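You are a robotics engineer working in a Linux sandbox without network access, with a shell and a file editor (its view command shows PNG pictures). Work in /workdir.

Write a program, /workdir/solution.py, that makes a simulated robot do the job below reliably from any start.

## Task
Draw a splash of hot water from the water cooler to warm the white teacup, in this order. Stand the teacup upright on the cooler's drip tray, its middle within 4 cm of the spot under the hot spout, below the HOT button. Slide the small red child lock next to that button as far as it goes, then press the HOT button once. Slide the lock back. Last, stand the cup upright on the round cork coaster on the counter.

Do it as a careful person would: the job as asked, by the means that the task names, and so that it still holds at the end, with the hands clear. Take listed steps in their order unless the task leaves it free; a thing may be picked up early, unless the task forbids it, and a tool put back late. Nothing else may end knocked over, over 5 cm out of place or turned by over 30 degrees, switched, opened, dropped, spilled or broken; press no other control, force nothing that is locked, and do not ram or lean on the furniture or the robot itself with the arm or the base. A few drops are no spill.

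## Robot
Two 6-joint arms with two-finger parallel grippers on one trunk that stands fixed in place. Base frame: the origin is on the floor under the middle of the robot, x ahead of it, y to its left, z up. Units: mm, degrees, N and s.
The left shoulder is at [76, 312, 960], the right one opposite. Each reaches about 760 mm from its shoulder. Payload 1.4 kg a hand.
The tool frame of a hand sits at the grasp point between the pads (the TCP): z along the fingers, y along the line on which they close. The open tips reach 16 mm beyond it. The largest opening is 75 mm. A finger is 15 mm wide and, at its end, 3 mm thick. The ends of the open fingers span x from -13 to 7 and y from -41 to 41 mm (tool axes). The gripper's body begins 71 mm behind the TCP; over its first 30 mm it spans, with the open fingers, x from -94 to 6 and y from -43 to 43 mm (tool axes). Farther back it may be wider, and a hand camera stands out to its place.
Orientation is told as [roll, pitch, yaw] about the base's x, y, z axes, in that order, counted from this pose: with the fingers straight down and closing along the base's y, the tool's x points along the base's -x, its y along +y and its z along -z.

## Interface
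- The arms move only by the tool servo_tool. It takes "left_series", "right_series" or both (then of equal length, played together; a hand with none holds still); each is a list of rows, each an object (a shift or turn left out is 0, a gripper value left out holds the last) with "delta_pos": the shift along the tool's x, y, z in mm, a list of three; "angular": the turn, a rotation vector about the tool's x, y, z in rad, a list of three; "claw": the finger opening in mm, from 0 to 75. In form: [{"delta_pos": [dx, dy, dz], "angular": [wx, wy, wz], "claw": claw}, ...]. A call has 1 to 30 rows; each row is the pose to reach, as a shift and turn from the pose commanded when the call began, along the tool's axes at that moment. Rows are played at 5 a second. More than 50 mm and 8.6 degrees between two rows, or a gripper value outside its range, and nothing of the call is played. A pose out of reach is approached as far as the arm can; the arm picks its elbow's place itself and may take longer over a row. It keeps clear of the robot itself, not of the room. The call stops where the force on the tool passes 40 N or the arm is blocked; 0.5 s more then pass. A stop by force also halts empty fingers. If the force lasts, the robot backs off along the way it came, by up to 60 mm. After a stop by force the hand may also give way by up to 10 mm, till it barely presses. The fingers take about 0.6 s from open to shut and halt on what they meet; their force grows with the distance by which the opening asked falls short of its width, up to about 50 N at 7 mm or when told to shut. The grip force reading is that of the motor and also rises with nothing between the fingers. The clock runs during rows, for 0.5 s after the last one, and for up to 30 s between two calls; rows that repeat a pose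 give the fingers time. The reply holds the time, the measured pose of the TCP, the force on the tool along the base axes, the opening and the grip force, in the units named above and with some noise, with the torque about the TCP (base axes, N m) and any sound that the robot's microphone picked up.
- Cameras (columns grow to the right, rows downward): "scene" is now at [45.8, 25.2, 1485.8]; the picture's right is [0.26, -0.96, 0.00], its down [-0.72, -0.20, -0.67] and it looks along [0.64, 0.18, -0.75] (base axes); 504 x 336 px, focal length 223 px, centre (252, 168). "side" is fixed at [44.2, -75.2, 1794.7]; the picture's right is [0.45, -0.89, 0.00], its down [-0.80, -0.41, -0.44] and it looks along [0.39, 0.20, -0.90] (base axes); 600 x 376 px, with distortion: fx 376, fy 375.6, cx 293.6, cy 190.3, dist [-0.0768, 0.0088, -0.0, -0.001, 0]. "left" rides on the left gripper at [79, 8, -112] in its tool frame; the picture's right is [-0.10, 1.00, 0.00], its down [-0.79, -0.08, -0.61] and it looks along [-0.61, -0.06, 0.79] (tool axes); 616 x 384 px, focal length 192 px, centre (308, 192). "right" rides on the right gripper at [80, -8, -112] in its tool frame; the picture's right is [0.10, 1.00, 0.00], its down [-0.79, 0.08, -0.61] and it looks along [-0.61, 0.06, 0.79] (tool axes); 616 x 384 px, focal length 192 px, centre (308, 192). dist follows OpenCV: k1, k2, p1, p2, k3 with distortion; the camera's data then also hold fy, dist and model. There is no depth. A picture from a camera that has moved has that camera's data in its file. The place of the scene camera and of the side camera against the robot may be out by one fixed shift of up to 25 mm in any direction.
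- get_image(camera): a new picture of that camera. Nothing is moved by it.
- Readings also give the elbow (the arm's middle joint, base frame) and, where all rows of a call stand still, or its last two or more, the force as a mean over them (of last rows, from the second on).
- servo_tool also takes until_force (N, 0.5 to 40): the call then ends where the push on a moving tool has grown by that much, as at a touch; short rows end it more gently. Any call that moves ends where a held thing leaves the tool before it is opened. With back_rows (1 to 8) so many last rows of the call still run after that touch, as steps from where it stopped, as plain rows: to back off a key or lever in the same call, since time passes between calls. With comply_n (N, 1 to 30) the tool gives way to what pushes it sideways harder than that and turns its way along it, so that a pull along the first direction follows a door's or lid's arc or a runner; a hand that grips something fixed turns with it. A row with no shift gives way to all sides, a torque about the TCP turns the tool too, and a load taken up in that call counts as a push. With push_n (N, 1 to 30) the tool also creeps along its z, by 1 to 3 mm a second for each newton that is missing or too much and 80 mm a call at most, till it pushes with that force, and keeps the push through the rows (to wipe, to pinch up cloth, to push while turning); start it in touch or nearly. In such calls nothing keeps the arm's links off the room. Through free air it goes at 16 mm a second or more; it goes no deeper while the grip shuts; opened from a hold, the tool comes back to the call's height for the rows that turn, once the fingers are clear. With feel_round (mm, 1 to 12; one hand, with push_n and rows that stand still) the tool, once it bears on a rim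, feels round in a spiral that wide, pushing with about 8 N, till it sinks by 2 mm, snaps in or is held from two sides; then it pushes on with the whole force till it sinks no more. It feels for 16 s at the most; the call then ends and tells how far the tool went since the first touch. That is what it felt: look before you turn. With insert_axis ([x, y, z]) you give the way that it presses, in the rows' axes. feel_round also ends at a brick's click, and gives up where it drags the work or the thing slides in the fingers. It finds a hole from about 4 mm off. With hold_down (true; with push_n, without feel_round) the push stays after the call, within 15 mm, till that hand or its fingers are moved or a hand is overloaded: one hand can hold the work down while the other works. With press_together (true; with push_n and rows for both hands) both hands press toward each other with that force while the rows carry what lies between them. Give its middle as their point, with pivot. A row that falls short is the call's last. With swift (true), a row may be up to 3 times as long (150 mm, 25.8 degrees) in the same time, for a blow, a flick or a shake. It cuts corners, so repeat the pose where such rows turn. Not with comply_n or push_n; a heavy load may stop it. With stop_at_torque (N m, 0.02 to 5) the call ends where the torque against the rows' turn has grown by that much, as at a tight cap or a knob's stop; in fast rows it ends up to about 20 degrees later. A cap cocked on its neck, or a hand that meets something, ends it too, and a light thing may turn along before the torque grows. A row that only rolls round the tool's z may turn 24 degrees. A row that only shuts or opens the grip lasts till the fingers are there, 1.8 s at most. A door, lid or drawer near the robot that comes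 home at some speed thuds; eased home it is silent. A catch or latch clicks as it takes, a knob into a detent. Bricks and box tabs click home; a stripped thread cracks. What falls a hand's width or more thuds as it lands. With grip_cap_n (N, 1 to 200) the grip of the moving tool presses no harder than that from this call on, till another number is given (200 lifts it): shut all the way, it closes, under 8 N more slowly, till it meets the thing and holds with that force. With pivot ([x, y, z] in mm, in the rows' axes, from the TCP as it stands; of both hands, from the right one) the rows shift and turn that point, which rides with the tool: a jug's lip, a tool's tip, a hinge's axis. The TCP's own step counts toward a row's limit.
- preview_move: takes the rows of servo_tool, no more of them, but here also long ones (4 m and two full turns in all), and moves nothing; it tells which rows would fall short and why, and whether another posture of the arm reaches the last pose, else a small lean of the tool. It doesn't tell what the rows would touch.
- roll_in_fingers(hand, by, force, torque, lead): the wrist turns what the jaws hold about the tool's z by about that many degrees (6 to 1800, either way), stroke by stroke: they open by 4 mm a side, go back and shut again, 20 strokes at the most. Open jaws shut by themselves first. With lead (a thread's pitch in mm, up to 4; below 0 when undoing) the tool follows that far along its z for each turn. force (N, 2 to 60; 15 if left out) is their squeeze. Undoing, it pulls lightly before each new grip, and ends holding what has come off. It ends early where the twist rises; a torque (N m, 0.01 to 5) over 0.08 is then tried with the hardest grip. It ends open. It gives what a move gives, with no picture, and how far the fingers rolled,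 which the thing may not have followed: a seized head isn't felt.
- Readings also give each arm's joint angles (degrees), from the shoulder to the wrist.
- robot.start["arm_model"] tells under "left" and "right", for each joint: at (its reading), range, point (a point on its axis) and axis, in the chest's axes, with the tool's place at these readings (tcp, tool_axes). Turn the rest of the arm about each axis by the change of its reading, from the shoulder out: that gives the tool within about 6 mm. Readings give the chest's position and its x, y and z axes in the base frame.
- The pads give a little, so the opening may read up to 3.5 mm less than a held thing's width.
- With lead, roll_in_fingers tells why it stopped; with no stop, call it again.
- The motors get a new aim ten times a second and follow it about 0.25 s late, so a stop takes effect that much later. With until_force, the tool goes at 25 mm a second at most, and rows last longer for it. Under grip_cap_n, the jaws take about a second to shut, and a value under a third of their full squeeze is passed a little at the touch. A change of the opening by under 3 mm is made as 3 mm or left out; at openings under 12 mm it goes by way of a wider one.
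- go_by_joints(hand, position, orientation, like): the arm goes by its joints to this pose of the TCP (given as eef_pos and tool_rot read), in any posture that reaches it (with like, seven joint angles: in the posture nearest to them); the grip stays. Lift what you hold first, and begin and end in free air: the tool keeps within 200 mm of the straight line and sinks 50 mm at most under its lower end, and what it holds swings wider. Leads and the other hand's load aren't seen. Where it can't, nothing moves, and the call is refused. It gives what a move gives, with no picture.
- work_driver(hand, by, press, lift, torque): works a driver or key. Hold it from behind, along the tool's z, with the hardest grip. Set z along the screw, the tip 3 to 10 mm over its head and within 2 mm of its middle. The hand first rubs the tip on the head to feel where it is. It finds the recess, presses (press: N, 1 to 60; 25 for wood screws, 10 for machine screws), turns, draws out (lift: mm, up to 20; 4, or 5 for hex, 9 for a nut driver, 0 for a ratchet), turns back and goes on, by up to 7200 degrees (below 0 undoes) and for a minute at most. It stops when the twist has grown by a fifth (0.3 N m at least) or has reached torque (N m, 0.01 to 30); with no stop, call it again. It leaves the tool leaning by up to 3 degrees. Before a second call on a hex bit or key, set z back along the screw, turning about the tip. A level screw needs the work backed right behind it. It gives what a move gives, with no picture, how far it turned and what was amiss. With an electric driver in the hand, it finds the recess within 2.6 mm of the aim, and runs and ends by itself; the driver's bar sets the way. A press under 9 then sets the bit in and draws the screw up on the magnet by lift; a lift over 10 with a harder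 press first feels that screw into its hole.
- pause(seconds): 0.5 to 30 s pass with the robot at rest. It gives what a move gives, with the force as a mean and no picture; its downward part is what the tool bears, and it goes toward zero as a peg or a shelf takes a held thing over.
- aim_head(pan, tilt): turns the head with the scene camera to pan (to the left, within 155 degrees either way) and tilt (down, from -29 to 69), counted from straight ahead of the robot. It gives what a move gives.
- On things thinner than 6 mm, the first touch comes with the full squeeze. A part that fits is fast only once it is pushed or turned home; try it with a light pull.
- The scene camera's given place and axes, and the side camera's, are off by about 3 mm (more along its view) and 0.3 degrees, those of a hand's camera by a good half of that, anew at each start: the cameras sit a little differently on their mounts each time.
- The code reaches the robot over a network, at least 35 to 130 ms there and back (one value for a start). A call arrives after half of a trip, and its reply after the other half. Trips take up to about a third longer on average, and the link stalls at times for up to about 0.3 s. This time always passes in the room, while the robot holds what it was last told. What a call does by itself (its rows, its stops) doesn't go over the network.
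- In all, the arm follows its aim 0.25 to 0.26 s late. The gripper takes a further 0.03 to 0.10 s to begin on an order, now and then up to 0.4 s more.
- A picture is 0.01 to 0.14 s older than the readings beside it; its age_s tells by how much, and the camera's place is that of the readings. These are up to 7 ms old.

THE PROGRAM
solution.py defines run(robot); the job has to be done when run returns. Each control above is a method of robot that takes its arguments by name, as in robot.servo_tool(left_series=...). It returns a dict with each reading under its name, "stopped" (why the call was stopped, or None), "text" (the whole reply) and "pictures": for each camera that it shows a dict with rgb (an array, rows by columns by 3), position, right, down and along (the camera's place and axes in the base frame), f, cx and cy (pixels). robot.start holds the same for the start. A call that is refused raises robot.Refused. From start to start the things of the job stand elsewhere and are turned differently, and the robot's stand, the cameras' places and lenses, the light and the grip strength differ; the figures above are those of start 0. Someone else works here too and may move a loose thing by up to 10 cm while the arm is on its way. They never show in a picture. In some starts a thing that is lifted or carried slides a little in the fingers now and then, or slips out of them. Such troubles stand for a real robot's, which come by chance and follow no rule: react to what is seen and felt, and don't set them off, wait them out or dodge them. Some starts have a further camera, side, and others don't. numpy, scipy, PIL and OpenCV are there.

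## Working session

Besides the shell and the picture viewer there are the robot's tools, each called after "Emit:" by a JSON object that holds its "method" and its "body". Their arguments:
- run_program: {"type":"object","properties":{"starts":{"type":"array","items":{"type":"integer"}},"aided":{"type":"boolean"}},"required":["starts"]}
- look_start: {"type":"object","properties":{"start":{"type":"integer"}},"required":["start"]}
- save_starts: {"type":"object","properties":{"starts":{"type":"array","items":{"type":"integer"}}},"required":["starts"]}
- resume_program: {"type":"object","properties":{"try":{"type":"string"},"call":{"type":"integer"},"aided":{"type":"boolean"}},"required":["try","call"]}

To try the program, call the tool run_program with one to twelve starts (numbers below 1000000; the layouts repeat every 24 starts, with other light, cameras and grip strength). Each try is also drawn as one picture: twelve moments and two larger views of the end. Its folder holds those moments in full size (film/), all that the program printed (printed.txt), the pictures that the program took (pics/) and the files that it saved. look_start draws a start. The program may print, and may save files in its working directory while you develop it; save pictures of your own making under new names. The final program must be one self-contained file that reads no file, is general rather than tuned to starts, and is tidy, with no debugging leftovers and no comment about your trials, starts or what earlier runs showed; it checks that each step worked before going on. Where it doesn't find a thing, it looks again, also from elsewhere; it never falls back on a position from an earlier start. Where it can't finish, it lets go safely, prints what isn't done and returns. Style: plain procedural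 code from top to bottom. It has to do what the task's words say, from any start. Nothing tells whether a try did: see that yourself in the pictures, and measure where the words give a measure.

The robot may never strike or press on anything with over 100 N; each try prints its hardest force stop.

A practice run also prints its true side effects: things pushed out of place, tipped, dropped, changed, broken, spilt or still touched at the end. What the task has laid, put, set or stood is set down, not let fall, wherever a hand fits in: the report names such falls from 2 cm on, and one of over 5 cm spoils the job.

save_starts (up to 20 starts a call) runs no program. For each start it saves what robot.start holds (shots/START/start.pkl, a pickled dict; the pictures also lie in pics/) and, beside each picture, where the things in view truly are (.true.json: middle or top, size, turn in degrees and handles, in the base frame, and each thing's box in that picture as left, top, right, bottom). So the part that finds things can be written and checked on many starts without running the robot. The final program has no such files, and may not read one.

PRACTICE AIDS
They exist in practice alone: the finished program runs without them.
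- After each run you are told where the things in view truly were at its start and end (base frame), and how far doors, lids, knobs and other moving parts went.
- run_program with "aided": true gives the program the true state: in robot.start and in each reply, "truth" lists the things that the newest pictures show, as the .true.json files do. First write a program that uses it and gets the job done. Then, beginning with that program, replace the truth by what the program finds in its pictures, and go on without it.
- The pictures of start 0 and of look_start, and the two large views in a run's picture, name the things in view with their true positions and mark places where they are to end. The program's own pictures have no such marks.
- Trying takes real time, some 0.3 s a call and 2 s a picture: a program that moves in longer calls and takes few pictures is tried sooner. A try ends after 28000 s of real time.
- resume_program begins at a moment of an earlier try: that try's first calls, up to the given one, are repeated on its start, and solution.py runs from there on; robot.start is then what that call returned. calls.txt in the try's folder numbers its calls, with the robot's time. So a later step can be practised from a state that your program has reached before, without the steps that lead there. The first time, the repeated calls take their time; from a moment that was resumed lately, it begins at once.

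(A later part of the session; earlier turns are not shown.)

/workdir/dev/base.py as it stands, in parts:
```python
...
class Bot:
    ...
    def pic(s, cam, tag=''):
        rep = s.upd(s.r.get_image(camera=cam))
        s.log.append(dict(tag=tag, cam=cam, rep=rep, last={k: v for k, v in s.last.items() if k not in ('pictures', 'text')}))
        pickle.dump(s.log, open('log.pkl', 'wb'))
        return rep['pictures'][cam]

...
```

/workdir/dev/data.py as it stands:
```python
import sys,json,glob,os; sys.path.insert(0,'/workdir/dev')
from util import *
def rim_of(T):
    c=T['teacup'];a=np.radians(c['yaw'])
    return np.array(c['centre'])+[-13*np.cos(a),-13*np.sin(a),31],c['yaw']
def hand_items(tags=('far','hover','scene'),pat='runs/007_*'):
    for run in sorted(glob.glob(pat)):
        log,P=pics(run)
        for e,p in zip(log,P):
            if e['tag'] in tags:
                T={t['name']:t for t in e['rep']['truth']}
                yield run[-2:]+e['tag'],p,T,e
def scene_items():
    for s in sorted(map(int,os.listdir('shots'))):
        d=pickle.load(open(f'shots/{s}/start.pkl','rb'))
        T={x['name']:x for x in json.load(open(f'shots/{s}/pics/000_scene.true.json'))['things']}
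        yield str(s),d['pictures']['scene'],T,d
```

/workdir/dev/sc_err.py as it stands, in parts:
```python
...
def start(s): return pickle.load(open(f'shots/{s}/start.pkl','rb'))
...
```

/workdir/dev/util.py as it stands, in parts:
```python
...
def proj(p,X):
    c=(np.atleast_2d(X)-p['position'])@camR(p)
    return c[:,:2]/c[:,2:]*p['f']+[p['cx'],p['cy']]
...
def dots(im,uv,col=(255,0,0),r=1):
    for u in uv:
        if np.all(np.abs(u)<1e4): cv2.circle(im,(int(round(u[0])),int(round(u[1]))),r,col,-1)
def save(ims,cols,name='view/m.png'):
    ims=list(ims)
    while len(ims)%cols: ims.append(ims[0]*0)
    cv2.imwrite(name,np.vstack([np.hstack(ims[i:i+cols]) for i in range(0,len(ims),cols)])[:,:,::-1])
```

View /workdir/view/m.png

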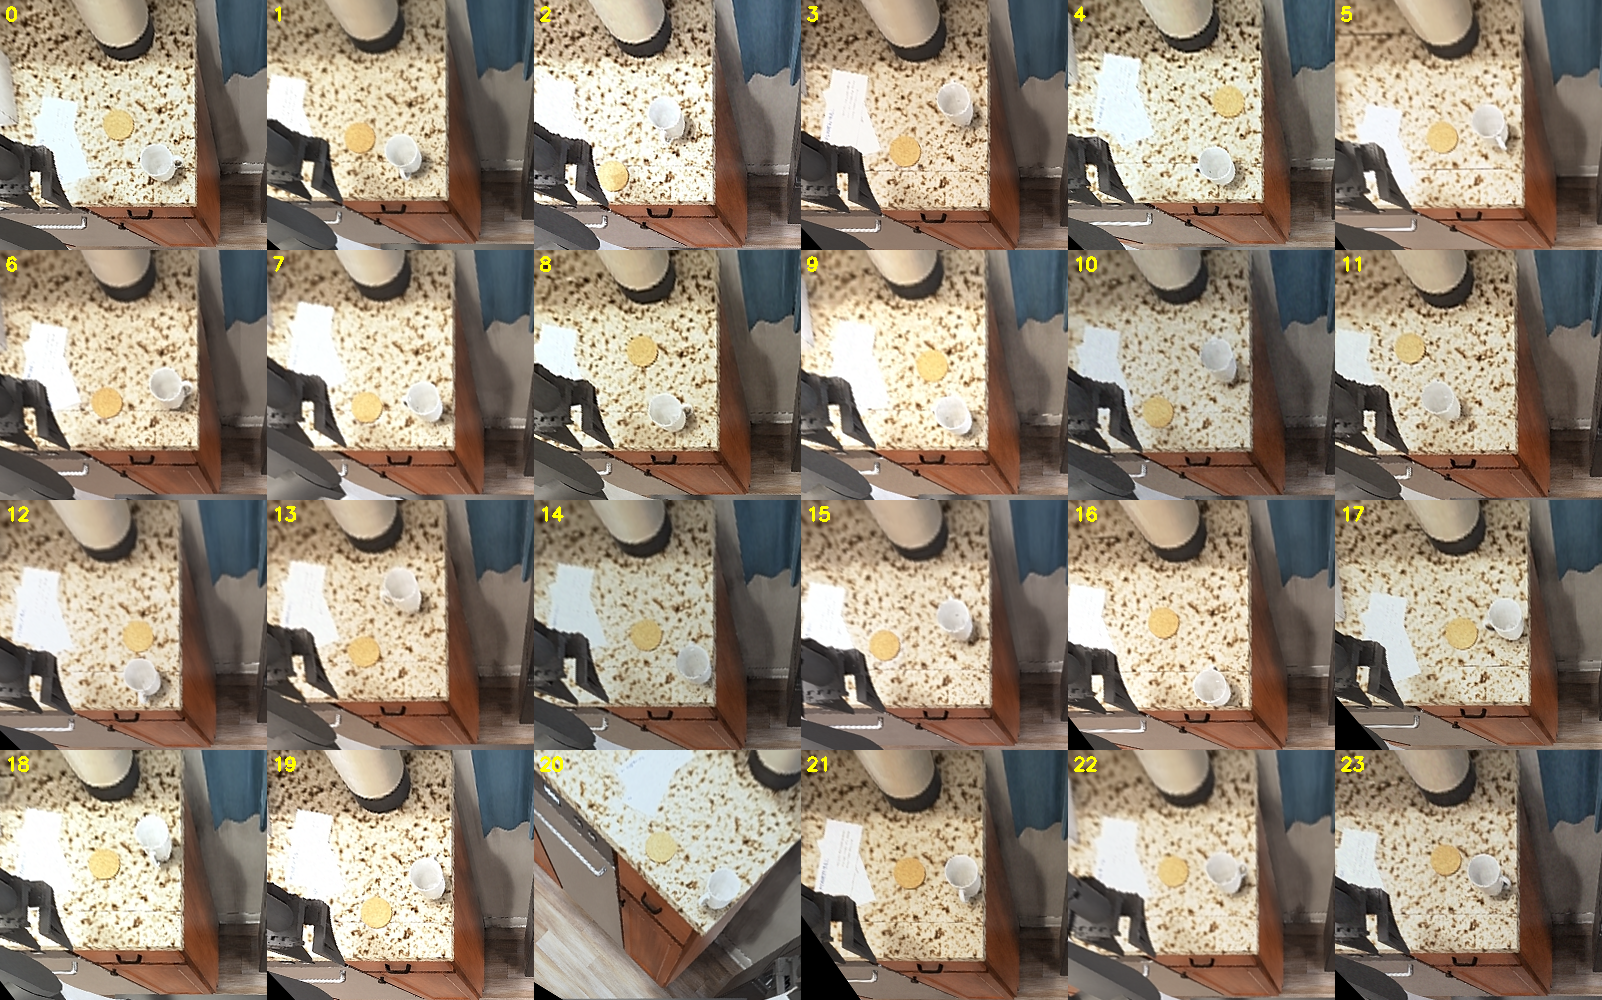

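```bash
mkdir -p /workdir/src; cd /workdir; cat > src/a_head.py <<'E'
"""Warm the white teacup with a splash of hot water from the water cooler.

Lengths are in mm, angles in degrees, places in the robot's base frame. A hand
truly lies a little off its readings, so each hand measures what it is about to
touch with its own camera, and contact is felt by the hand ceasing to follow.
"""
from itertools import product
from types import SimpleNamespace

import cv2
import numpy as np
from scipy.ndimage import map_coordinates
from scipy.optimize import least_squares
from scipy.spatial.transform import Rotation

UP = np.array([0.0, 0.0, 1.0])
FINGERS_DOWN = np.diag([-1.0, 1.0, -1.0])
WORKTOP_HEIGHT = 910.0

# Round things are outlines of (depth below the top, radius).
CUP = [(0, 42.5), (1, 43), (6, 42.6), (12, 42), (19, 41), (26, 39.7), (32, 38),
       (37, 36.2), (42, 33.6), (47, 30.2), (52, 25.8), (62, 20)]
CUP_HANDLE = [(10, 46), (8, 52), (9, 58), (14, 63), (21, 65), (30, 63), (38, 57), (43, 50), (46, 42)]
COASTER = [(0, 46), (6, 46)]
CUP_HEIGHT = 62.0

# The cooler's parts, from the middle of the HOT button's face: x inward, y left, z up.
HOT = np.array([3.0, 0, 0])
COLD = np.array([3.0, -120, 0])
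LOCK = np.array([0.5, 65, 0])
LOCK_TRAVEL = 22.0
UNDER_SPOUT = np.array([72.0, 0, -300])
GRILLE = np.array([[17.0, 53, -300], [132, 53, -300], [132, -173, -300], [17, -173, -300]])


class Unfinished(Exception):
    """A step did not work and cannot be put right."""


# ---------------------------------------------------------------- geometry

def unit(v):
    return v / np.linalg.norm(v, axis=-1, keepdims=True)


def wrap(degrees):
    return (degrees + 180) % 360 - 180


def heading(degrees):
    angle = np.radians(degrees)
    return np.stack([np.cos(angle), np.sin(angle), 0 * angle], -1)


def bearing(v):
    return np.degrees(np.arctan2(v[1], v[0]))


def gap(a, b):
    """Distance between two places as seen from above."""
    return np.linalg.norm((a - b)[..., :2], axis=-1)


def turn(rotation_vector):
    return Rotation.from_rotvec(rotation_vector, degrees=True).as_matrix()


def yawed(yaw):
    return turn(yaw * UP)


def aim(yaw, tilt, roll=0.0):
    """Tool axes with the fingers tilted from straight down toward a heading."""
    return Rotation.from_euler("ZXY", [yaw, roll, -tilt], degrees=True).as_matrix() @ FINGERS_DOWN


def grid(centre, reach, step, heights=(0,)):
    span = np.arange(-reach, reach + 1, step)
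    return centre + np.stack(np.meshgrid(span, span, heights), -1).reshape(-1, 3)


E
cat > src/b_vision.py <<'E'
# ---------------------------------------------------------------- pictures

def camera_axes(pic):
    return np.column_stack([pic["right"], pic["down"], pic["along"]])


def project(pic, points):
    local = (points - pic["position"]) @ camera_axes(pic)
    return local[..., :2] / np.maximum(local[..., 2:], 1.0) * pic["f"] + [pic["cx"], pic["cy"]]


def sight_line(pic, pixel):
    return unit(camera_axes(pic) @ np.r_[(pixel - [pic["cx"], pic["cy"]]) / pic["f"], 1.0])


def sample(image, pixels):
    """The image's channels at these pixels, NaN outside it."""
    at = [pixels[..., 1], pixels[..., 0]]
    return np.stack([map_coordinates(image[..., k], at, order=1, cval=np.nan)
                     for k in range(image.shape[2])], -1)


def colour_cues(rgb):
    """Brightness, yellowness and redness, scaled so that 1 is a clear difference."""
    r, g, b = cv2.split(cv2.GaussianBlur(rgb.astype(np.float32), (0, 0), 0.7))
    total = r + g + b + 30
    return np.dstack([np.log(total) / 0.35, (r + g - 2 * b) / total / 0.05, (r - g) / total / 0.04])


def even_patches(pic, middles, spokes, radii, colour_fits):
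    """Indices of the middles where an evenly coloured round patch stands out, best first."""
    def ring(radius):
        return sample(pic["cues"], project(pic, middles[:, None] + radius * spokes))

    def unlikeness(colours, unseen):
        return np.nan_to_num(np.minimum(np.linalg.norm(colours - own[:, None], axis=2), 2.0), nan=unseen).mean(1)

    inner = np.concatenate([ring(radii[0])[:, ::2], ring(radii[1])], 1)
    outer = ring(radii[2])
    own = np.median(inner, axis=1)
    around = np.median(np.where(np.isnan(outer), own[:, None], outer), axis=1)
    score = np.where(colour_fits(own - around), unlikeness(outer, 1.0) - unlikeness(inner, 2.0), 0)
    sights = unit(middles - pic["position"])
    found = []
    while len(found) < 3 and score.max() > 0.6:
        best = score.argmax()
        found.append((best, score[best]))
        score[sights @ sights[best] > np.cos(40 / np.linalg.norm(middles[best] - pic["position"]))] = 0
    return found


def posed(pose, points):
    """Points of a thing whose pose is its top's middle and its lean about x and y."""
    return points @ turn([pose[3], pose[4], 0]).T + pose[:3]


def solid(shape):
    return np.vstack([radius * heading(np.arange(0, 360, 3.0)) - depth * UP for depth, radius in shape])


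def outline(pic, pose, body):
    """Points spread evenly along a body's outline, and their outward normals in the picture."""
    pixels = project(pic, posed(pose, body))
    corners = cv2.convexHull(pixels.astype(np.float32), returnPoints=False)[:, 0]
    corners = np.r_[corners, corners[0]]
    run = np.r_[0, np.cumsum(np.linalg.norm(np.diff(pixels[corners], axis=0), axis=1))]
    stops = np.linspace(0, run[-1], 90, endpoint=False)
    points = np.column_stack([np.interp(stops, run, body[corners, k]) for k in range(3)])
    edge = project(pic, posed(pose, points))
    normals = unit(np.roll(edge, -1, 0) - np.roll(edge, 1, 0))[:, ::-1] * [1, -1]
    return points, normals * np.sign(np.sum(normals * (edge - edge.mean(0))))


def colour_edges(pic, pixels, normals, reach):
    """Where the colour steps along each normal, and how clearly (0 to 1)."""
    offsets = np.linspace(-2 * reach, 2 * reach, 49)
    strips = sample(pic["cues"], pixels[:, None] + offsets[:, None] * normals[:, None])
    unlike = np.linalg.norm(strips - strips[:, 2:12].mean(1, keepdims=True), axis=2)
    level = np.clip(np.median(unlike[:, 34:], axis=1, keepdims=True), 0.8, 6)
    total = np.cumsum(np.minimum(unlike / level, 1), axis=1)
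    rise = np.nan_to_num(total[:, 16:] - 2 * total[:, 8:-8] + total[:, :-16]) / 8
    shift = offsets[8:-8][rise.argmax(1)] + reach / 24
    return pixels + normals * shift[:, None], np.clip((rise.max(1) - 0.25) / 0.4, 0, 1)


def near_lip(pic, pose, reach, width):
    """The bright line of the cup's near rim: model points, normals, pixels and clearness."""
    points = 41.5 * heading(bearing(pic["position"] - pose[:3]) + np.linspace(-50, 50, 25))
    pixels = project(pic, posed(pose, points))
    normals = unit(np.gradient(pixels, axis=0))[:, ::-1] * [1, -1]
    offsets = np.linspace(-reach, reach, 25)
    below, on, above = (sample(pic["cues"], pixels[:, None] + (offsets + side)[:, None] * normals[:, None])[..., 0]
                        for side in (-width, 0, width))
    ridge = np.nan_to_num(on - np.maximum(below, above))
    return points, normals, pixels + normals * offsets[ridge.argmax(1)][:, None], np.clip(ridge.max(1) / 0.15, 0, 1)


def fit_round(pic, shape, top, height, height_doubt):
    """Fit an upright round thing to its outline; returns its pose and the share of outline that fits."""
    body = solid(shape)
    pose = np.r_[top, 0, 0]
    scale = pic["f"] / np.linalg.norm(top - pic["position"])
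    for search in (12, 8, 5, 3, 3):
        reach = max(search * scale, 2.5)
        points, normals = outline(pic, pose, body)
        seen, weight = colour_edges(pic, project(pic, posed(pose, points)), normals, reach)
        parts = [(points, normals, seen, weight * np.where(points[:, 2] < -45, 0.5, 1))]
        if shape is CUP:
            parts.append(near_lip(pic, pose, reach, max(2.5 * scale, 1.5)))
        points, normals, seen, weight = map(np.concatenate, zip(*parts))

        def misses(pose):
            return np.sum((project(pic, posed(pose, points)) - seen) * normals, axis=1)

        pose = least_squares(lambda p: np.r_[weight * misses(p) / max(reach / 5, 0.6), p[3:] / pic["lean_doubt"],
                                             (p[2] - height) / height_doubt], pose, loss="cauchy").x
    fits = (np.abs(misses(pose)) < max(1.5 * scale, 1.0)) & (weight > 0.3)
    return pose, fits[:90].mean()


def best_round(pic, shape, tops, patches, height_doubt):
    """The best outline fit among the patches, or None."""
    height = np.median(tops[:, 2])
    fits = []
    for index, score in patches:
        if score < patches[0][1] - 0.3:
            break
        for farther in (1.0, 0.92, 1.08) if height_doubt > 1 else (1.0,):
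            top = pic["position"] + (tops[index] - pic["position"]) * farther
            pose, share = fit_round(pic, shape, top, height, height_doubt)
            if abs(pose[2] - height) < 35 and np.linalg.norm(pose[3:]) < 14:
                fits.append(SimpleNamespace(top=pose[:3], pose=pose, share=share, score=score))
    best = max(fits, key=lambda fit: fit.share + fit.score / 2, default=None)
    return best if best and best.share > 0.4 and best.share + best.score / 2 > 1.0 else None


def find_cup(pic, rims, height_doubt):
    """The upright white cup with its rim at one of these places, or None."""
    middles = rims - 22 * UP
    sights = unit(middles - pic["position"])
    across = unit(np.cross(sights, UP))
    spokes = heading(np.arange(0, 360, 22.5)) @ np.stack([across, np.cross(sights, across), sights], 1)
    patches = even_patches(pic, middles, spokes, (15, 33, 54), lambda d: (d[:, 0] > -1.4) & (d[:, 1] < 0.5))
    return best_round(pic, CUP, rims, patches, height_doubt)


def find_coaster(pic, tops, height_doubt):
    """The cork coaster with its top at one of these places, or None."""
    patches = even_patches(pic, tops, heading(np.arange(0, 360, 22.5)), (18, 36, 58),
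                           lambda d: (d[:, 0] > -1.2) & (d[:, 1] > 1.0) & (d[:, 2] < 0.7 * d[:, 1]))
    return best_round(pic, COASTER, tops, patches, height_doubt)


def handle_heading(pic, cup):
    """The way the handle points: where a loop of the cup's colour stands out from its body."""
    body = cv2.convexHull(project(pic, posed(cup.pose, solid(CUP) * [1.05, 1.05, 1])).astype(np.float32))
    own = np.nanmedian(sample(pic["cues"], project(pic, posed(cup.pose, solid(CUP[2:8]) * 0.8))), axis=0)

    def whiteness(points):
        pixels = project(pic, posed(cup.pose, points))
        off = (sample(pic["cues"], pixels) - own) * [0.5, 1, 0.5]
        clear = np.array([cv2.pointPolygonTest(body, tuple(p), False) < 0 for p in pixels.tolist()])
        return np.exp(-np.sum(off ** 2, axis=1)), clear & ~np.isnan(off[:, 0])

    steps = np.linspace(0, len(CUP_HANDLE) - 1, 30)
    depth, radius = (np.interp(steps, range(len(CUP_HANDLE)), values) for values in zip(*CUP_HANDLE))
    headings = np.arange(0, 360, 3.0)
    scores = []
    for angle in headings:
        line = radius[:, None] * heading(angle) - depth[:, None] * UP
        side = unit(np.cross(np.gradient(line, axis=0), line + cup.top - pic["position"]))
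        (left, clear_left), (on, clear), (right, clear_right) = (whiteness(line + k * side) for k in (-9, 0, 9))
        beside = np.nan_to_num(left) * clear_left + np.nan_to_num(right) * clear_right
        beside /= np.maximum(clear_left.astype(int) + clear_right, 1)
        scores.append(np.sum((on - beside - 0.1)[clear]) / np.sqrt(clear.sum() + 4))
    scores = np.convolve(np.tile(scores, 3), [0.25, 0.5, 0.25], "same")[len(headings):-len(headings)]
    return wrap(headings[scores.argmax()]), scores


def blobs(mask, least):
    """Middle and area of each patch in a mask, lettering filled in."""
    contours = cv2.findContours(mask.astype(np.uint8), cv2.RETR_EXTERNAL, cv2.CHAIN_APPROX_SIMPLE)[0]
    moments = [cv2.moments(cv2.convexHull(contour)) for contour in contours]
    found = [(np.array([m["m10"], m["m01"]]) / m["m00"], m["m00"]) for m in moments if m["m00"] >= least]
    return sorted(found, key=lambda blob: -blob[1])[:12]


E
cat > dev/tv.py <<'E'
import sys; sys.path.insert(0,'dev')
from data import *
import time
exec(open('src/a_head.py').read()+open('src/b_vision.py').read())
np.set_printoptions(precision=1,suppress=True,linewidth=170)
def prep(p):
    p=dict(p)
    for k in('position','right','down','along'): p[k]=np.array(p[k],float)
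    p['cues']=colour_cues(p['rgb']); p['lean_doubt']=2 if p['cx']==308 else 0.05
    return p
if __name__=='__main__':
  for n,p,T,d in list(scene_items())+list(hand_items(('scene','far','hover','coaster'))):
    p=prep(p);t0=time.time()
    rim,yaw=rim_of(T) if 'teacup' in T else (None,None);co=np.array(T['cork coaster']['centre'])+[0,0,3] if 'cork coaster' in T else None
    cup=k=None
    if p['cx']!=308:
        G=grid(np.array([500,0,910.]),800,8);G=G[(G[:,0]>150)&(G[:,0]<900)]
        cup=find_cup(p,G+62*UP,0.1);k=find_coaster(p,G+6*UP,0.1)
    elif 'coaster' in n: k=find_coaster(p,grid(co+np.random.randn(3)*[20,20,5],140,7,(-15,0,15)),30)
    else: cup=find_cup(p,grid(rim+np.random.randn(3)*[20,20,5],140,7,(-15,0,15)),30)
    s=n
    if cup:
        h,sc=handle_heading(p,cup);far=np.abs(wrap(np.arange(0,360,3.)-h))>35
        s+=f' cup {cup.top-rim} {cup.pose[3:]} {cup.share:.2f} {cup.score:.2f} handle {wrap(h-yaw):.0f} rel {wrap(yaw-bearing(rim-p["position"])):.0f} {sc.max():.2f} {sc[far].max():.2f}'
    else: s+=' nocup'
    if k: s+=f' coaster {k.top-co} {k.share:.2f} {k.score:.2f}'
    print(s,round(time.time()-t0,1))
E
python dev/tv.py
```

```text
0 cup [-3.2 14.6  0. ] [-0.  0.] 0.67 1.29 handle -1 rel -112 1.75 0.73 coaster [-5.3 15.3 -0. ] 0.84 1.76 0.5
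1 cup [15.9 14.8  0. ] [-0. -0.] 0.58 1.57 handle -1 rel 139 1.86 0.35 coaster [15.5 13.2 -0. ] 0.88 1.71 0.5
2 nocup 0.5
3 cup [-7.8 -7.5  0. ] [ 0. -0.] 0.53 1.46 handle -3 rel -20 1.59 0.59 coaster [-10.1  -4.9  -0. ] 0.94 1.84 0.4
4 cup [10.1 22.8  0. ] [-0. -0.] 0.67 1.51 handle -4 rel 56 1.09 0.77 coaster [14.6 23.2 -0. ] 0.90 1.79 0.4
5 cup [-4.5 -7.9  0. ] [-0. -0.] 0.44 1.36 handle 0 rel 179 1.95 1.15 coaster [-4.8 -5.4 -0. ] 0.99 1.75 0.5
6 cup [21.1  9.8  0. ] [-0. -0.] 0.44 1.40 handle 0 rel -107 1.75 0.92 coaster [20.5 10.  -0. ] 0.98 1.80 0.4
7 cup [22.3 -4.6  0. ] [ 0. -0.] 0.51 1.54 handle -4 rel 53 0.99 0.88 coaster [22.1 -2.9 -0. ] 0.86 1.71 0.4
8 cup [15.7  1.7  0. ] [ 0. -0.] 0.61 1.42 handle 1 rel -116 1.68 0.93 coaster [17.1  4.1 -0. ] 0.91 1.65 0.4
9 cup [19.9 -1.6  0. ] [-0. -0.] 0.50 1.27 handle -76 rel 34 1.17 0.86 coaster [22.2  1.1 -0. ] 0.84 1.76 0.5
10 cup [17.7  5.1  0. ] [-0.  0.] 0.68 1.51 handle 0 rel -16 1.11 0.27 coaster [15.7  6.5 -0. ] 0.72 1.69 0.4
11 cup [7.2 9.5 0. ] [ 0. -0.] 0.54 1.35 handle 2 rel -31 1.61 0.82 coaster [ 3.7 10.3 -0. ] 0.92 1.73 0.5
12 cup [-14.6  13.1   0. ] [-0.  0.] 0.58 1.42 handle -93 rel 135 1.50 1.50 coaster [-12.7  14.6  -0. ] 0.86 1.69 0.5
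13 cup [19.3 18.3  0. ] [ 0. -0.] 0.67 1.44 handle -52 rel 83 1.24 0.98 coaster [15.5 17.3 -0. ] 0.80 1.70 0.5
14 cup [ 1.7 13.1  0. ] [ 0. -0.] 0.59 1.37 handle 1 rel -22 1.56 0.73 coaster [ 2.5 17.2 -0. ] 0.94 1.83 0.5
15 cup [ -5.1 -13.7   0. ] [-0. -0.] 0.60 1.63 handle 2 rel -20 1.43 -0.17 coaster [ -7.4 -14.1  -0. ] 0.84 1.76 0.4
16 cup [-13.6  11.    0. ] [ 0. -0.] 0.54 1.41 handle 79 rel -45 0.89 0.73 coaster [-11.7  10.   -0. ] 0.97 1.77 0.5
17 cup [ 4.1 24.   0. ] [ 0. -0.] 0.67 1.42 handle 0 rel 79 1.50 0.95 coaster [ 5.7 27.2  0. ] 0.91 1.72 0.5
18 cup [19.2  9.5  0. ] [-0. -0.] 0.71 1.62 handle 1 rel 151 1.29 0.71 coaster [18.9 10.7 -0. ] 0.79 1.76 0.5
19 cup [-12.9  -2.2   0. ] [-0. -0.] 0.60 1.46 handle 146 rel -41 1.70 1.27 coaster [-14.5  -0.3  -0. ] 0.88 1.74 0.4
20 cup [ 3.7 14.8  0. ] [-0. -0.] 0.70 1.33 handle -118 rel 150 0.92 0.80 coaster [ 1.7 14.4 -0. ] 0.74 1.58 0.4
21 cup [-14.5   5.4   0. ] [-0. -0.] 0.59 1.34 handle -6 rel 150 1.14 0.20 coaster [-12.8   8.7  -0. ] 0.83 1.77 0.5
22 cup [  4.1 -16.    0. ] [ 0. -0.] 0.48 1.34 handle 1 rel -99 1.24 1.15 coaster [  4.9 -14.1  -0. ] 0.96 1.72 0.4
23 cup [11.5  4.7  0. ] [-0.  0.] 0.68 1.50 handle -1 rel -137 1.10 0.33 coaster [ 8.5  6.1 -0. ] 0.80 1.77 0.4
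24scene cup [ 231.6 -974.2    0. ] [ 0. -0.] 0.50 1.25 handle -46 rel -115 1.20 0.35 coaster [-3.9 16.5 -0. ] 0.82 1.75 0.5
24far cup [-5.3 -0.6 -0.5] [0.2 1.1] 0.81 1.31 handle -4 rel -67 1.04 0.89 0.4
24hover cup [-2.6  0.5 -1.8] [-1.   0.5] 0.73 1.34 handle 143 rel -48 0.80 0.67 0.3
24coaster nocup coaster [ 1.3 -0.7 -8.4] 0.79 1.46 0.1
26scene cup [-2.4 14.1  0. ] [ 0. -0.] 0.76 1.44 handle -2 rel 137 1.71 0.69 coaster [-3.  14.3 -0. ] 0.78 1.30 0.5
26far cup [-4.5 -0.9 11.4] [-1.8 -3.4] 0.72 1.16 handle 1 rel 172 1.72 0.83 0.3
26hover cup [-7.5 -4.   7.4] [-2.8 -3.9] 0.71 1.41 handle 1 rel 153 1.29 0.10 0.3
26coaster nocup coaster [7.4 8.9 8.4] 0.73 1.39 0.1
27scene nocup coaster [12.6 19.1 -0. ] 0.92 1.78 0.5
27far cup [-2.3 -2.2  0.9] [-1.2 -0.6] 0.87 1.42 handle 9 rel 12 0.75 0.56 0.3
27hover cup [-6.  -3.2 -2.4] [-2.3 -1.1] 0.81 1.19 handle -7 rel -10 0.00 0.00 0.2
27coaster nocup coaster [ 6.1 -0.  -5.1] 0.84 1.18 0.1
28scene cup [-8.5 20.2  0. ] [-0.  0.] 0.76 1.52 handle -1 rel 55 1.61 0.52 coaster [-10.9  19.9  -0. ] 0.78 1.76 0.5
28far cup [-5.6  9.   0.6] [3.6 1.1] 0.82 1.28 handle -10 rel 106 1.71 1.09 0.4
28hover cup [-1.3  7.4  2.1] [2.8 1.3] 0.67 1.14 handle -4 rel 87 0.91 0.33 0.3
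28coaster nocup coaster [ 0.1  9.3 -8.7] 0.80 1.29 0.1
30scene nocup coaster [ 27.4  13.4 -11.7] 0.97 1.78 0.4
30far cup [-17.7  10.2   6.2] [2.4 2.1] 0.47 1.30 handle 6 rel -66 0.61 0.48 0.4
30hover cup [ -1.4   2.6 -13.8] [0.  5.1] 0.78 1.14 handle 81 rel -48 0.00 0.00 0.3
30coaster nocup coaster [ -9.2  -5.4 -19.7] 0.83 1.49 0.1
35scene cup [-17.8 -13.7   0. ] [ 0. -0.] 0.48 1.55 handle 2 rel -33 2.12 0.77 coaster [-20.8 -13.5  -0. ] 0.83 1.75 0.5
35far cup [-3.8 -0.9  3.8] [-0.7 -0.6] 0.81 1.42 handle -55 rel 2 0.72 0.53 0.1
35hover cup [-3.   1.9  2.2] [-0.4 -0.8] 0.72 1.25 handle -133 rel 20 0.38 0.10 0.1
35coaster nocup coaster [ 1.3  0.1 -2.3] 0.86 1.58 0.1
40scene cup [ -7.4 -17.7   0. ] [-0. -0.] 0.56 1.44 handle -2 rel -46 0.85 0.82 coaster [ -6.3 -18.1  -0. ] 0.97 1.77 0.5
40far cup [-5.3  0.7 -1.8] [-0.5  1.5] 0.89 1.49 handle 58 rel 6 1.29 0.46 0.1
40hover cup [-2.7  0.8 -3.1] [-0.8  1.1] 0.81 1.30 handle 79 rel -12 0.70 0.26 0.3
40coaster nocup coaster [-0.3 -2.  -8.3] 0.80 1.44 0.1
44scene cup [-4.5 18.3  0. ] [-0. -0.] 0.67 1.53 handle -1 rel 145 1.06 0.83 coaster [-6. 18. -0.] 0.76 1.75 0.4
44far cup [-4.   1.8  7.4] [-0.2 -0.9] 0.82 1.26 handle -7 rel 116 1.51 1.04 0.1
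44hover nocup 0.3
44coaster nocup coaster [3.8 5.6 5.2] 0.76 1.67 0.1
```

```bash
cd /workdir; cat > /tmp/t.py <<'E'
import sys; sys.path.insert(0,'dev')
from tv import *
import tv
ob=tv.best_round
def br(pic,shape,tops,patches,hd):
    for i,s in patches:
        pose,share=fit_round(pic,shape,tops[i],np.median(tops[:,2]),hd); print('   ',tops[i],round(s,2),pose,round(share,2))
    return ob(pic,shape,tops,patches,hd)
tv.best_round=br
ims=[]
for n,p,T,d in list(scene_items())+list(hand_items(('scene','far','hover','coaster'))):
    if n not in('2','24scene','27scene','30scene','44hover','30far'): continue
    p=prep(p);rim,yaw=rim_of(T);print(n,rim)
    G=grid(np.array([500,0,910.]),800,8);G=G[(G[:,0]>150)&(G[:,0]<900)]
    if p['cx']!=308: find_cup(p,G+62*UP,0.1);find_coaster(p,G+6*UP,0.1)
    else: find_cup(p,grid(rim,140,7,(-15,0,15)),30)
    ims.append(cv2.resize(p['rgb'],(616,384)))
save(ims,3)
E
python /tmp/t.py
```

```text
2 [502.8 308.7 972. ]
    [188. 448. 972.] 1.34 [189.3 442.3 972.   -0.    0. ] 0.21
    [ 628. -440.  972.] 1.2 [ 636.3 -442.3  972.    -0.    -0. ] 0.3
    [ 780. -496.  972.] 1.18 [ 776.7 -496.3  972.     0.     0. ] 0.29
    [308. 160. 916.] 1.3 [312.7 159.8 916.    0.   -0. ] 0.3
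    [244. 152. 916.] 1.02 [250.6 145.7 916.   -0.    0. ] 0.34
    [372. 504. 916.] 0.98 [371.2 511.9 916.   -0.    0. ] 0.84
24scene [384.7 239.8 972. ]
    [ 284. -408.  972.] 1.37 [ 277.3 -402.5  972.    -0.    -0. ] 0.3
    [ 748. -520.  972.] 1.36 [ 747.7 -524.5  972.    -0.    -0. ] 0.33
    [ 620. -736.  972.] 1.25 [ 616.3 -734.4  972.     0.    -0. ] 0.5
    [516. 392. 916.] 1.75 [523.1 394.5 916.   -0.    0. ] 0.82
    [ 204. -368.  916.] 1.07 [ 195.9 -369.2  916.    -0.     0. ] 0.26
    [ 212. -456.  916.] 1.05 [ 224.2 -460.3  916.     0.    -0. ] 0.22
27scene [551.1 270.6 972. ]
    [580. 296. 972.] 1.37 [565.8 290.1 972.   -0.   -0. ] 0.4
    [ 260. -376.  972.] 1.34 [ 260. -371.  972.   -0.   -0.] 0.19
    [ 628. -648.  972.] 1.25 [ 623.8 -666.   972.    -0.    -0. ] 0.3
    [468. 456. 916.] 1.78 [467.6 460.1 916.   -0.    0. ] 0.92
    [244. 136. 916.] 1.12 [258.4 139.6 916.   -0.   -0. ] 0.28
    [292. 152. 916.] 1.12 [287.1 140.8 916.    0.   -0. ] 0.21
30scene [427.  219.8 972. ]
    [ 308. -432.  972.] 1.4 [ 303.3 -431.6  972.    -0.    -0. ] 0.27
    [ 580. -416.  972.] 1.32 [ 580.7 -408.7  972.    -0.    -0. ] 0.31
    [ 628. -520.  972.] 1.28 [ 623.5 -518.7  972.    -0.     0. ] 0.31
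    [436. 416. 916.] 1.78 [447.4 430.4 904.3   0.    0. ] 0.97
    [ 204. -376.  916.] 1.28 [ 207.8 -372.4  916.     0.     0. ] 0.32
    [308. 120. 916.] 1.16 [315.3 114.8 916.   -0.   -0. ] 0.2
30far [427.  219.8 972. ]
    [413.  226.8 987. ] 1.26 [403.4 231.7 988.1   2.    0.2] 0.42
    [399.  135.8 957. ] 1.1 [418.2 115.8 921.9  13.6  -5.2] 0.13
    [518.  149.8 987. ] 1.06 [510.3 151.1 983.5   0.4   6.1] 0.23
44hover [ 442.1 -304.5  972. ]
    [ 435.1 -311.5  987. ] 1.19 [ 438.5 -306.2  979.3    1.3   -1.9] 0.63
    [ 463.1 -381.5  972. ] 0.97 [ 454.6 -387.9  983.7   -0.2   -1.8] 0.4
    [ 484.1 -199.5  987. ] 0.74 [ 512.  -170.6  987.8   -1.5  -11.8] 0.27
```

View /workdir/view/m.png

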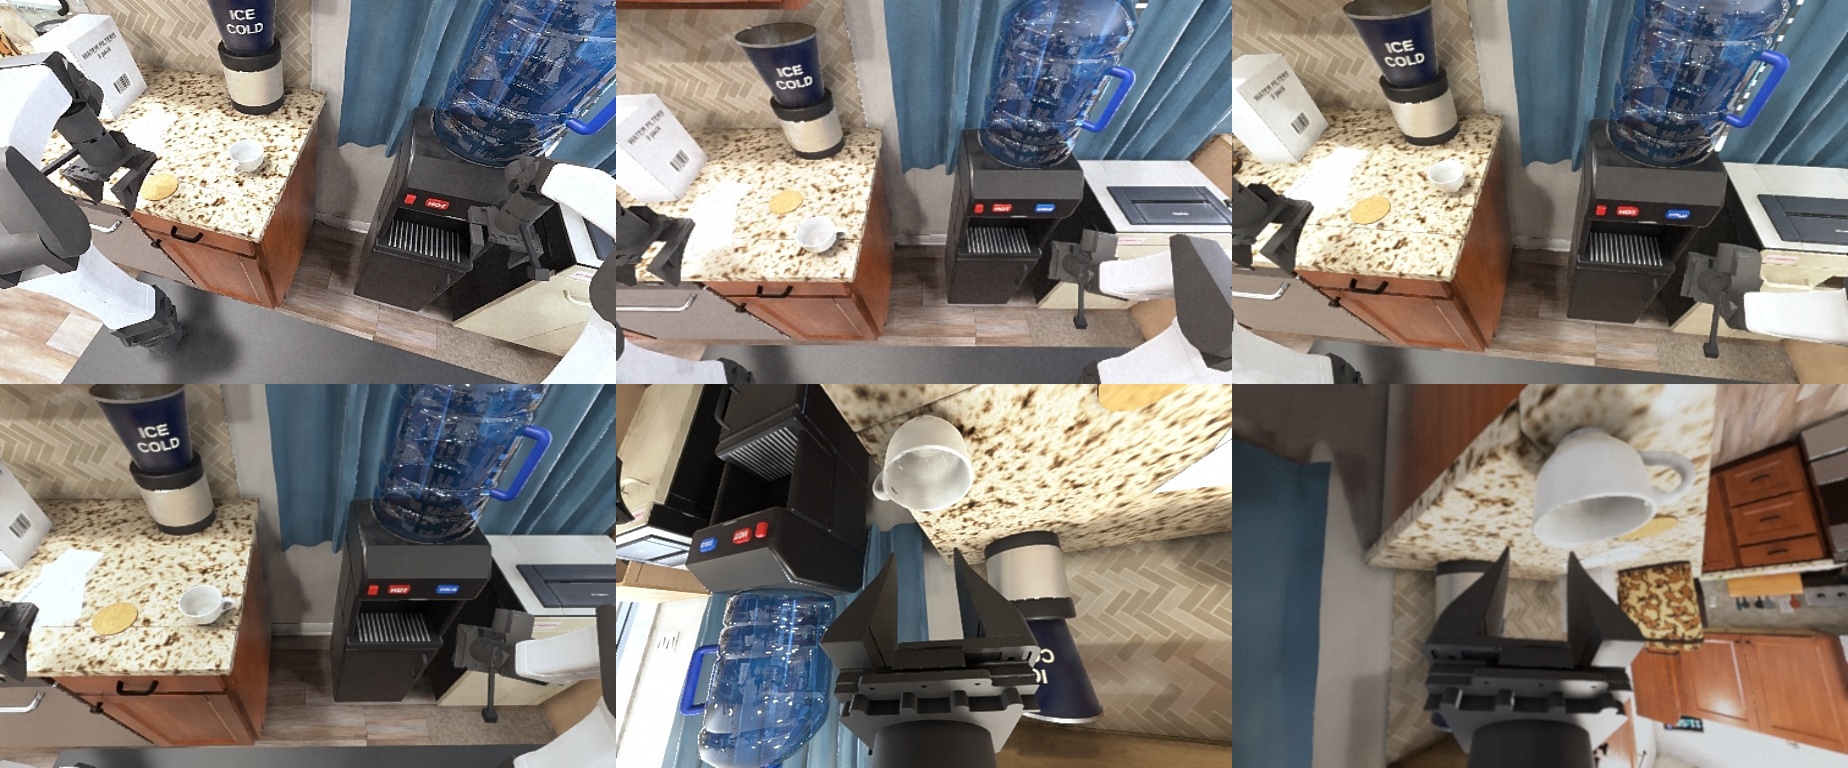

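```bash
cd /workdir; cat > src/c_vision2.py <<'E'
def find_buttons(pic):
    """Pixels of the lock, HOT and COLD, with the HOT button's place and the cooler's heading, or None."""
    r, g, b = cv2.split(pic["rgb"].astype(np.float32))
    reds = blobs((r > 1.8 * g) & (r > 1.6 * b) & (r > 70) & (b > 0.7 * g), 8)
    blues = blobs((b > 1.7 * r) & (b > 1.2 * g) & (b > 90), 15)
    best, least = None, 1.0
    for lock, hot, cold in product(reds, reds, blues):
        if not (0.15 < lock[1] / hot[1] < 1.0 and 0.35 < cold[1] / hot[1] < 2.8):
            continue
        to_lock, to_hot, to_cold = (sight_line(pic, blob[0]) for blob in (lock, hot, cold))
        lengths = np.linalg.lstsq(np.column_stack([to_hot, -to_cold, ]), np.zeros(3), rcond=None)[0]
    return best


E
cat > src/c_vision2.py <<'E'
def cooler_points(pose, points):
    """Points of the cooler, whose pose is its place, its lean about x and y and its heading."""
    return posed(pose, points @ yawed(pose[5]).T)


def fit_cooler(pic, pixels, start, corners=None):
    """Fit the cooler's pose and the lock's slide to the lock, HOT, COLD and, if given, the grille's corners."""
    def misses(x):
        parts = np.array([LOCK + x[6] * UP, HOT, COLD])
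        off = (project(pic, cooler_points(x, parts)) - pixels).ravel()
        if corners is not None:
            off = np.r_[off, 0.6 * (project(pic, cooler_points(x, GRILLE)) - corners).ravel()]
        return off

    def doubts(x):
        return np.r_[x[3:5] / pic["lean_doubt"] / 4, (x[5] - start[5]) / 30, (x[6] - np.clip(x[6], -1, LOCK_TRAVEL + 1))]

    x = least_squares(lambda x: np.r_[misses(x), doubts(x)], start).x
    return SimpleNamespace(pose=x, pixels=pixels, slide=x[6], miss=np.abs(np.r_[misses(x), doubts(x)]).max())


def find_buttons(pic):
    """The cooler by its small red lock, red HOT and blue COLD button in a row, or None."""
    r, g, b = cv2.split(pic["rgb"].astype(np.float32))
    reds = blobs((r > 1.8 * g) & (r > 1.6 * b) & (r > 70) & (b > 0.7 * g), 8)
    blues = blobs((b > 1.7 * r) & (b > 1.2 * g) & (b > 90), 15)
    fits = []
    for lock, hot, cold in product(reds, reds, blues):
        span = cold[0] - hot[0]
        along, aside = np.array([span, span[::-1] * [1, -1]]) @ (lock[0] - hot[0]) / (span @ span + 1)
        if not (-0.9 < along < -0.25 and abs(aside) < 0.3 and 0.02 < hot[1] / (span @ span) < 0.25
                and 0.15 < lock[1] / hot[1] < 1.0 and 0.35 < cold[1] / hot[1] < 2.8):
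            continue
        sight = sight_line(pic, hot[0])
        distance = 120 / np.linalg.norm(sight - sight_line(pic, cold[0]))
        fit = fit_cooler(pic, np.array([lock[0], hot[0], cold[0]]),
                         np.r_[pic["position"] + distance * sight, 0, 0, bearing(sight), 0])
        if fit.miss < 2.5 and abs(fit.pose[2] - WORKTOP_HEIGHT) < 150:
            fits.append(fit)
    return min(fits, key=lambda fit: fit.miss, default=None)


def find_grille(pic, buttons):
    """The cooler fitted to its buttons and to the bright bars of its drip tray, or None."""
    expected = project(pic, cooler_points(buttons.pose, GRILLE))
    pitch = int(np.linalg.norm(expected[0] - expected[3]) / 13) | 1
    grey = cv2.GaussianBlur(pic["rgb"].min(2), (0, 0), 0.6)
    bars = cv2.morphologyEx(grey, cv2.MORPH_TOPHAT, np.ones((1, pitch), np.uint8))
    region = cv2.fillConvexPoly(np.zeros_like(grey), expected.astype(np.int32), 1)
    region = cv2.dilate(region, np.ones((51, 51), np.uint8)) > 0
    if not region.any():
        return None
    mask = ((bars > 0.35 * np.percentile(bars[region], 97)) & region).astype(np.uint8)
    mask = cv2.morphologyEx(mask, cv2.MORPH_CLOSE, np.ones((1, pitch + 2), np.uint8))
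    mask = cv2.morphologyEx(mask, cv2.MORPH_OPEN, np.ones((5, 5), np.uint8))
    contours = cv2.findContours(mask, cv2.RETR_EXTERNAL, cv2.CHAIN_APPROX_NONE)[0]
    if not contours:
        return None
    hull = cv2.convexHull(max(contours, key=cv2.contourArea)).astype(np.float32)
    if len(hull) < 4:
        return None
    corners = cv2.approxPolyN(hull, 4).reshape(4, 2)
    apart = np.linalg.norm((expected - expected.mean(0))[:, None] - (corners - corners.mean(0)), axis=2)
    fit = fit_cooler(pic, buttons.pixels, buttons.pose, corners[apart.argmin(1)])
    return fit if fit.miss < 3.0 else None


def find_counter(pic):
    """The coaster and the places of the worktop round it, each with its distance from an edge, or None."""
    step = 8
    places = grid(np.array([400.0, 0, WORKTOP_HEIGHT]), 800, step)
    coaster = find_coaster(pic, places[places[:, 0] > 100] + 6 * UP, 0.1)
    if coaster is None:
        return None
    cues = sample(pic["cues"], project(pic, places))
    near = gap(places, coaster.top)
    off = cues - np.nanmedian(cues[(near > 55) & (near < 100)], axis=0)
    alike = (off[:, 0] > -1.3) & (np.abs(off[:, 2]) < 1.5) | (near < 50)
    size = round(len(places) ** 0.5)
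    mask = cv2.medianBlur(alike.reshape(size, size).astype(np.uint8), 5)
    mask = cv2.morphologyEx(mask, cv2.MORPH_OPEN, cv2.getStructuringElement(cv2.MORPH_ELLIPSE, (7, 7)))
    labels = cv2.connectedComponents(mask)[1]
    top = binary_fill_holes(labels == labels.flat[near.argmin()]) 
    room = distance_transform_edt(top) * step
    return SimpleNamespace(coaster=coaster.top, places=places[top.ravel()], room=room[top])


E
sed -i 's/^from scipy.ndimage import map_coordinates/from scipy.ndimage import binary_fill_holes, distance_transform_edt, map_coordinates/' src/a_head.py
sed -i 's/return sorted(found, key=lambda blob: -blob\[1\])\[:12\]/return sorted(found, key=lambda blob: -blob[1])[:40]/' src/b_vision.py
sed -i "s#open('src/b_vision.py').read())#open('src/b_vision.py').read()+open('src/c_vision2.py').read())#" dev/tv.py
cat > dev/tv2.py <<'E'
import sys; sys.path.insert(0,'dev')
from tv import *
ims=[]
for n,p,T,d in list(scene_items())+list(hand_items(('scene','front','lock'))):
    p=prep(p);t0=time.time();s=n
    b=find_buttons(p);hot=np.array(T['water cooler hot button']['handles'][0]) if 'water cooler hot button' in T else np.zeros(3)
    if b:
        s+=f' btn {b.pose[:3]-hot} {b.pose[3:]} {b.miss:.1f}'
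        if 'front' in n:
            g=find_grille(p,b)
            s+=f' grille {g.pose[:3]-hot} {g.pose[3:]} {g.miss:.1f}' if g else ' NOGRILLE'
    else: s+=' nobtn'
    if p['cx']!=308:
        c=find_counter(p);rim,yaw=rim_of(T)
        if c:
            cup=find_cup(p,c.places+62*UP,0.1)
            ok=(c.room>=80)&(gap(c.places,c.coaster)>100);P=c.places[ok];spot=P[gap(P,np.array([60,-300,0])).argmin()]
            s+=f' spot {spot[:2]} cup {cup.top-rim} {cup.share:.2f} {cup.score:.2f}' if cup else ' NOCUP'
            im=cv2.resize(p['rgb'],(504,336));dots(im,proj(p,c.places[c.room<=8]),(255,0,0),1);dots(im,proj(p,spot),(0,200,0),3);ims.append(cv2.resize(im,(336,224),interpolation=cv2.INTER_AREA))
        else: s+=' NOCOUNTER'
    print(s,round(time.time()-t0,1))
save(ims,6)
E
python dev/tv2.py
```

```text
0 nobtn spot [472. 240.] cup [-3.1 14.6  0. ] 0.67 1.30 0.4
1 nobtn spot [376. 296.] cup [ 1.   3.6 22.4] 0.73 1.53 0.4
2 nobtn NOCOUNTER 0.3
3 nobtn spot [352. 264.] cup [-7.9 -7.5  0. ] 0.53 1.44 0.3
4 nobtn spot [376. 240.] cup [10.1 22.8  0. ] 0.67 1.57 0.4
5 nobtn spot [352. 264.] cup [-4.5 -8.   0. ] 0.44 1.34 0.4
6 nobtn spot [384. 272.] cup [21.2  9.8  0. ] 0.44 1.40 0.4
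7 nobtn spot [384. 312.] cup [22.1 -4.6  0. ] 0.52 1.52 0.3
8 nobtn spot [384. 280.] cup [15.6  1.8  0. ] 0.61 1.41 0.4
9 nobtn spot [376. 272.] cup [19.8 -1.6  0. ] 0.50 1.25 0.4
10 nobtn spot [376. 280.] cup [17.7  5.1  0. ] 0.68 1.53 0.3
11 nobtn spot [368. 288.] cup [7.2 9.5 0. ] 0.54 1.37 0.3
12 nobtn spot [376. 344.] cup [-14.5  13.1   0. ] 0.58 1.40 0.3
13 nobtn spot [376. 288.] cup [19.2 18.2  0. ] 0.68 1.41 0.3
14 nobtn spot [360. 296.] cup [ 1.6 13.   0. ] 0.60 1.42 0.3
15 nobtn spot [360. 256.] cup [ -5.1 -13.7   0. ] 0.60 1.63 0.3
16 btn [-14.6  10.3   9.1] [-0.  -0.  -0.1 -1. ] 0.7 spot [384. 280.] cup [-13.6  10.9   0. ] 0.54 1.42 0.3
17 nobtn spot [360. 248.] cup [ 4.1 24.   0. ] 0.67 1.40 0.3
18 nobtn spot [384. 280.] cup [19.1  9.5  0. ] 0.68 1.64 0.3
19 nobtn spot [344. 272.] cup [-12.9  -2.3   0. ] 0.61 1.49 0.3
20 nobtn spot [ 472. -256.] cup [ 3.8 14.9  0. ] 0.69 1.37 0.3
21 nobtn spot [344. 280.] cup [-14.5   5.3   0. ] 0.58 1.35 0.4
22 nobtn spot [368. 256.] cup [  4.1 -16.    0. ] 0.48 1.36 0.3
23 nobtn spot [376. 280.] cup [11.5  4.7  0. ] 0.68 1.50 0.3
24front btn [-17.5  -2.6   9.3] [ 0.4 -1.5 -5.9 -1.7] 1.6 grille [-18.1  -5.    9.7] [ 3.2 -3.  -0.4 -2.1] 1.5 0.0
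24lock btn [ 1.7  0.7 -0.3] [ 2.6 -0.1  0.7 -1. ] 0.3 0.0
24scene btn [ 2.4 17.5 -1.4] [-0.  -0.   0.4  0.5] 0.8 spot [480. 240.] cup [-1.  14.2  0. ] 0.72 1.31 0.4
26front nobtn 0.0
26lock btn [-5.9  4.5  9.2] [ 2.7 -0.4  2.  -1.2] 0.4 0.0
26scene btn [ 0.  15.5  2.1] [-0.  -0.   0.2 -1. ] 0.7 spot [360. 280.] cup [-2.4 14.1  0. ] 0.76 1.46 0.4
27front btn [ -6.4  -6.5 -16.2] [ 0.1 -0.  -1.  -0.5] 0.3 grille [ -6.7  -6.8 -16.1] [ 0.1  3.6 -0.5 -0.1] 0.9 0.0
27lock btn [  5.6  -5.8 -21.5] [-0.9 -0.   0.8  0.1] 0.4 0.0
27scene btn [ 4.1 15.6  8.7] [-0.  -0.   0.6  0.2] 0.7 NOCUP 0.4
28front btn [-18.2  -3.1   6.4] [-2.  -0.6 -6.  -1.3] 0.7 grille [-18.2  -5.7   6.5] [ 0.8 -2.7  0.3 -1.5] 1.7 0.0
28lock btn [0.3 0.4 0.8] [ 0.1 -0.4  0.2 -1.1] 0.3 0.0
28scene btn [-6.6 24.2 -2.6] [-0.  -0.   0.4 -1. ] 0.8 spot [376. 248.] cup [-8.5 20.2  0. ] 0.76 1.46 0.4
30front nobtn 0.0
30lock btn [-4.8  2.4 11.9] [ 1.1  0.   0.4 -0.9] 0.3 0.0
30scene btn [18.6 -0.9 -2.8] [-0.   0.  -0.7 -0.1] 0.8 spot [384. 288.] cup [19.3 -0.8  0. ] 0.56 1.33 0.4
35front btn [-17.3  -8.2   7.2] [-1.  -0.9 -5.6 -1.5] 1.0 grille [-17.2 -10.2   7.2] [ 1.3 -2.4 -0.8 -1.7] 1.3 0.0
35lock btn [-0.9 -1.3 -1.7] [ 1.8 -0.1 -0.2 -1. ] 0.3 0.0
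35scene btn [-14.5  -8.8  -7.9] [-0.  -0.   0.4 -0.4] 0.8 spot [344. 264.] cup [-17.7 -13.5   0. ] 0.44 1.51 0.4
40front nobtn 0.0
40lock btn [-4.5  7.4 21. ] [-1.1 -0.3  0.7 -1.1] 0.3 0.0
40scene btn [-10.  -17.3   2.1] [-0.  -0.  -0.4 -1. ] 0.8 spot [392. 256.] cup [ -7.3 -17.8   0. ] 0.58 1.40 0.4
44front nobtn 0.0
44lock btn [-8.8 -2.5  5.7] [ -0.1  -0.2 -43.9  -1.1] 0.5 0.0
44scene nobtn spot [ 464. -248.] cup [-4.6 18.4  0. ] 0.67 1.53 0.3
```

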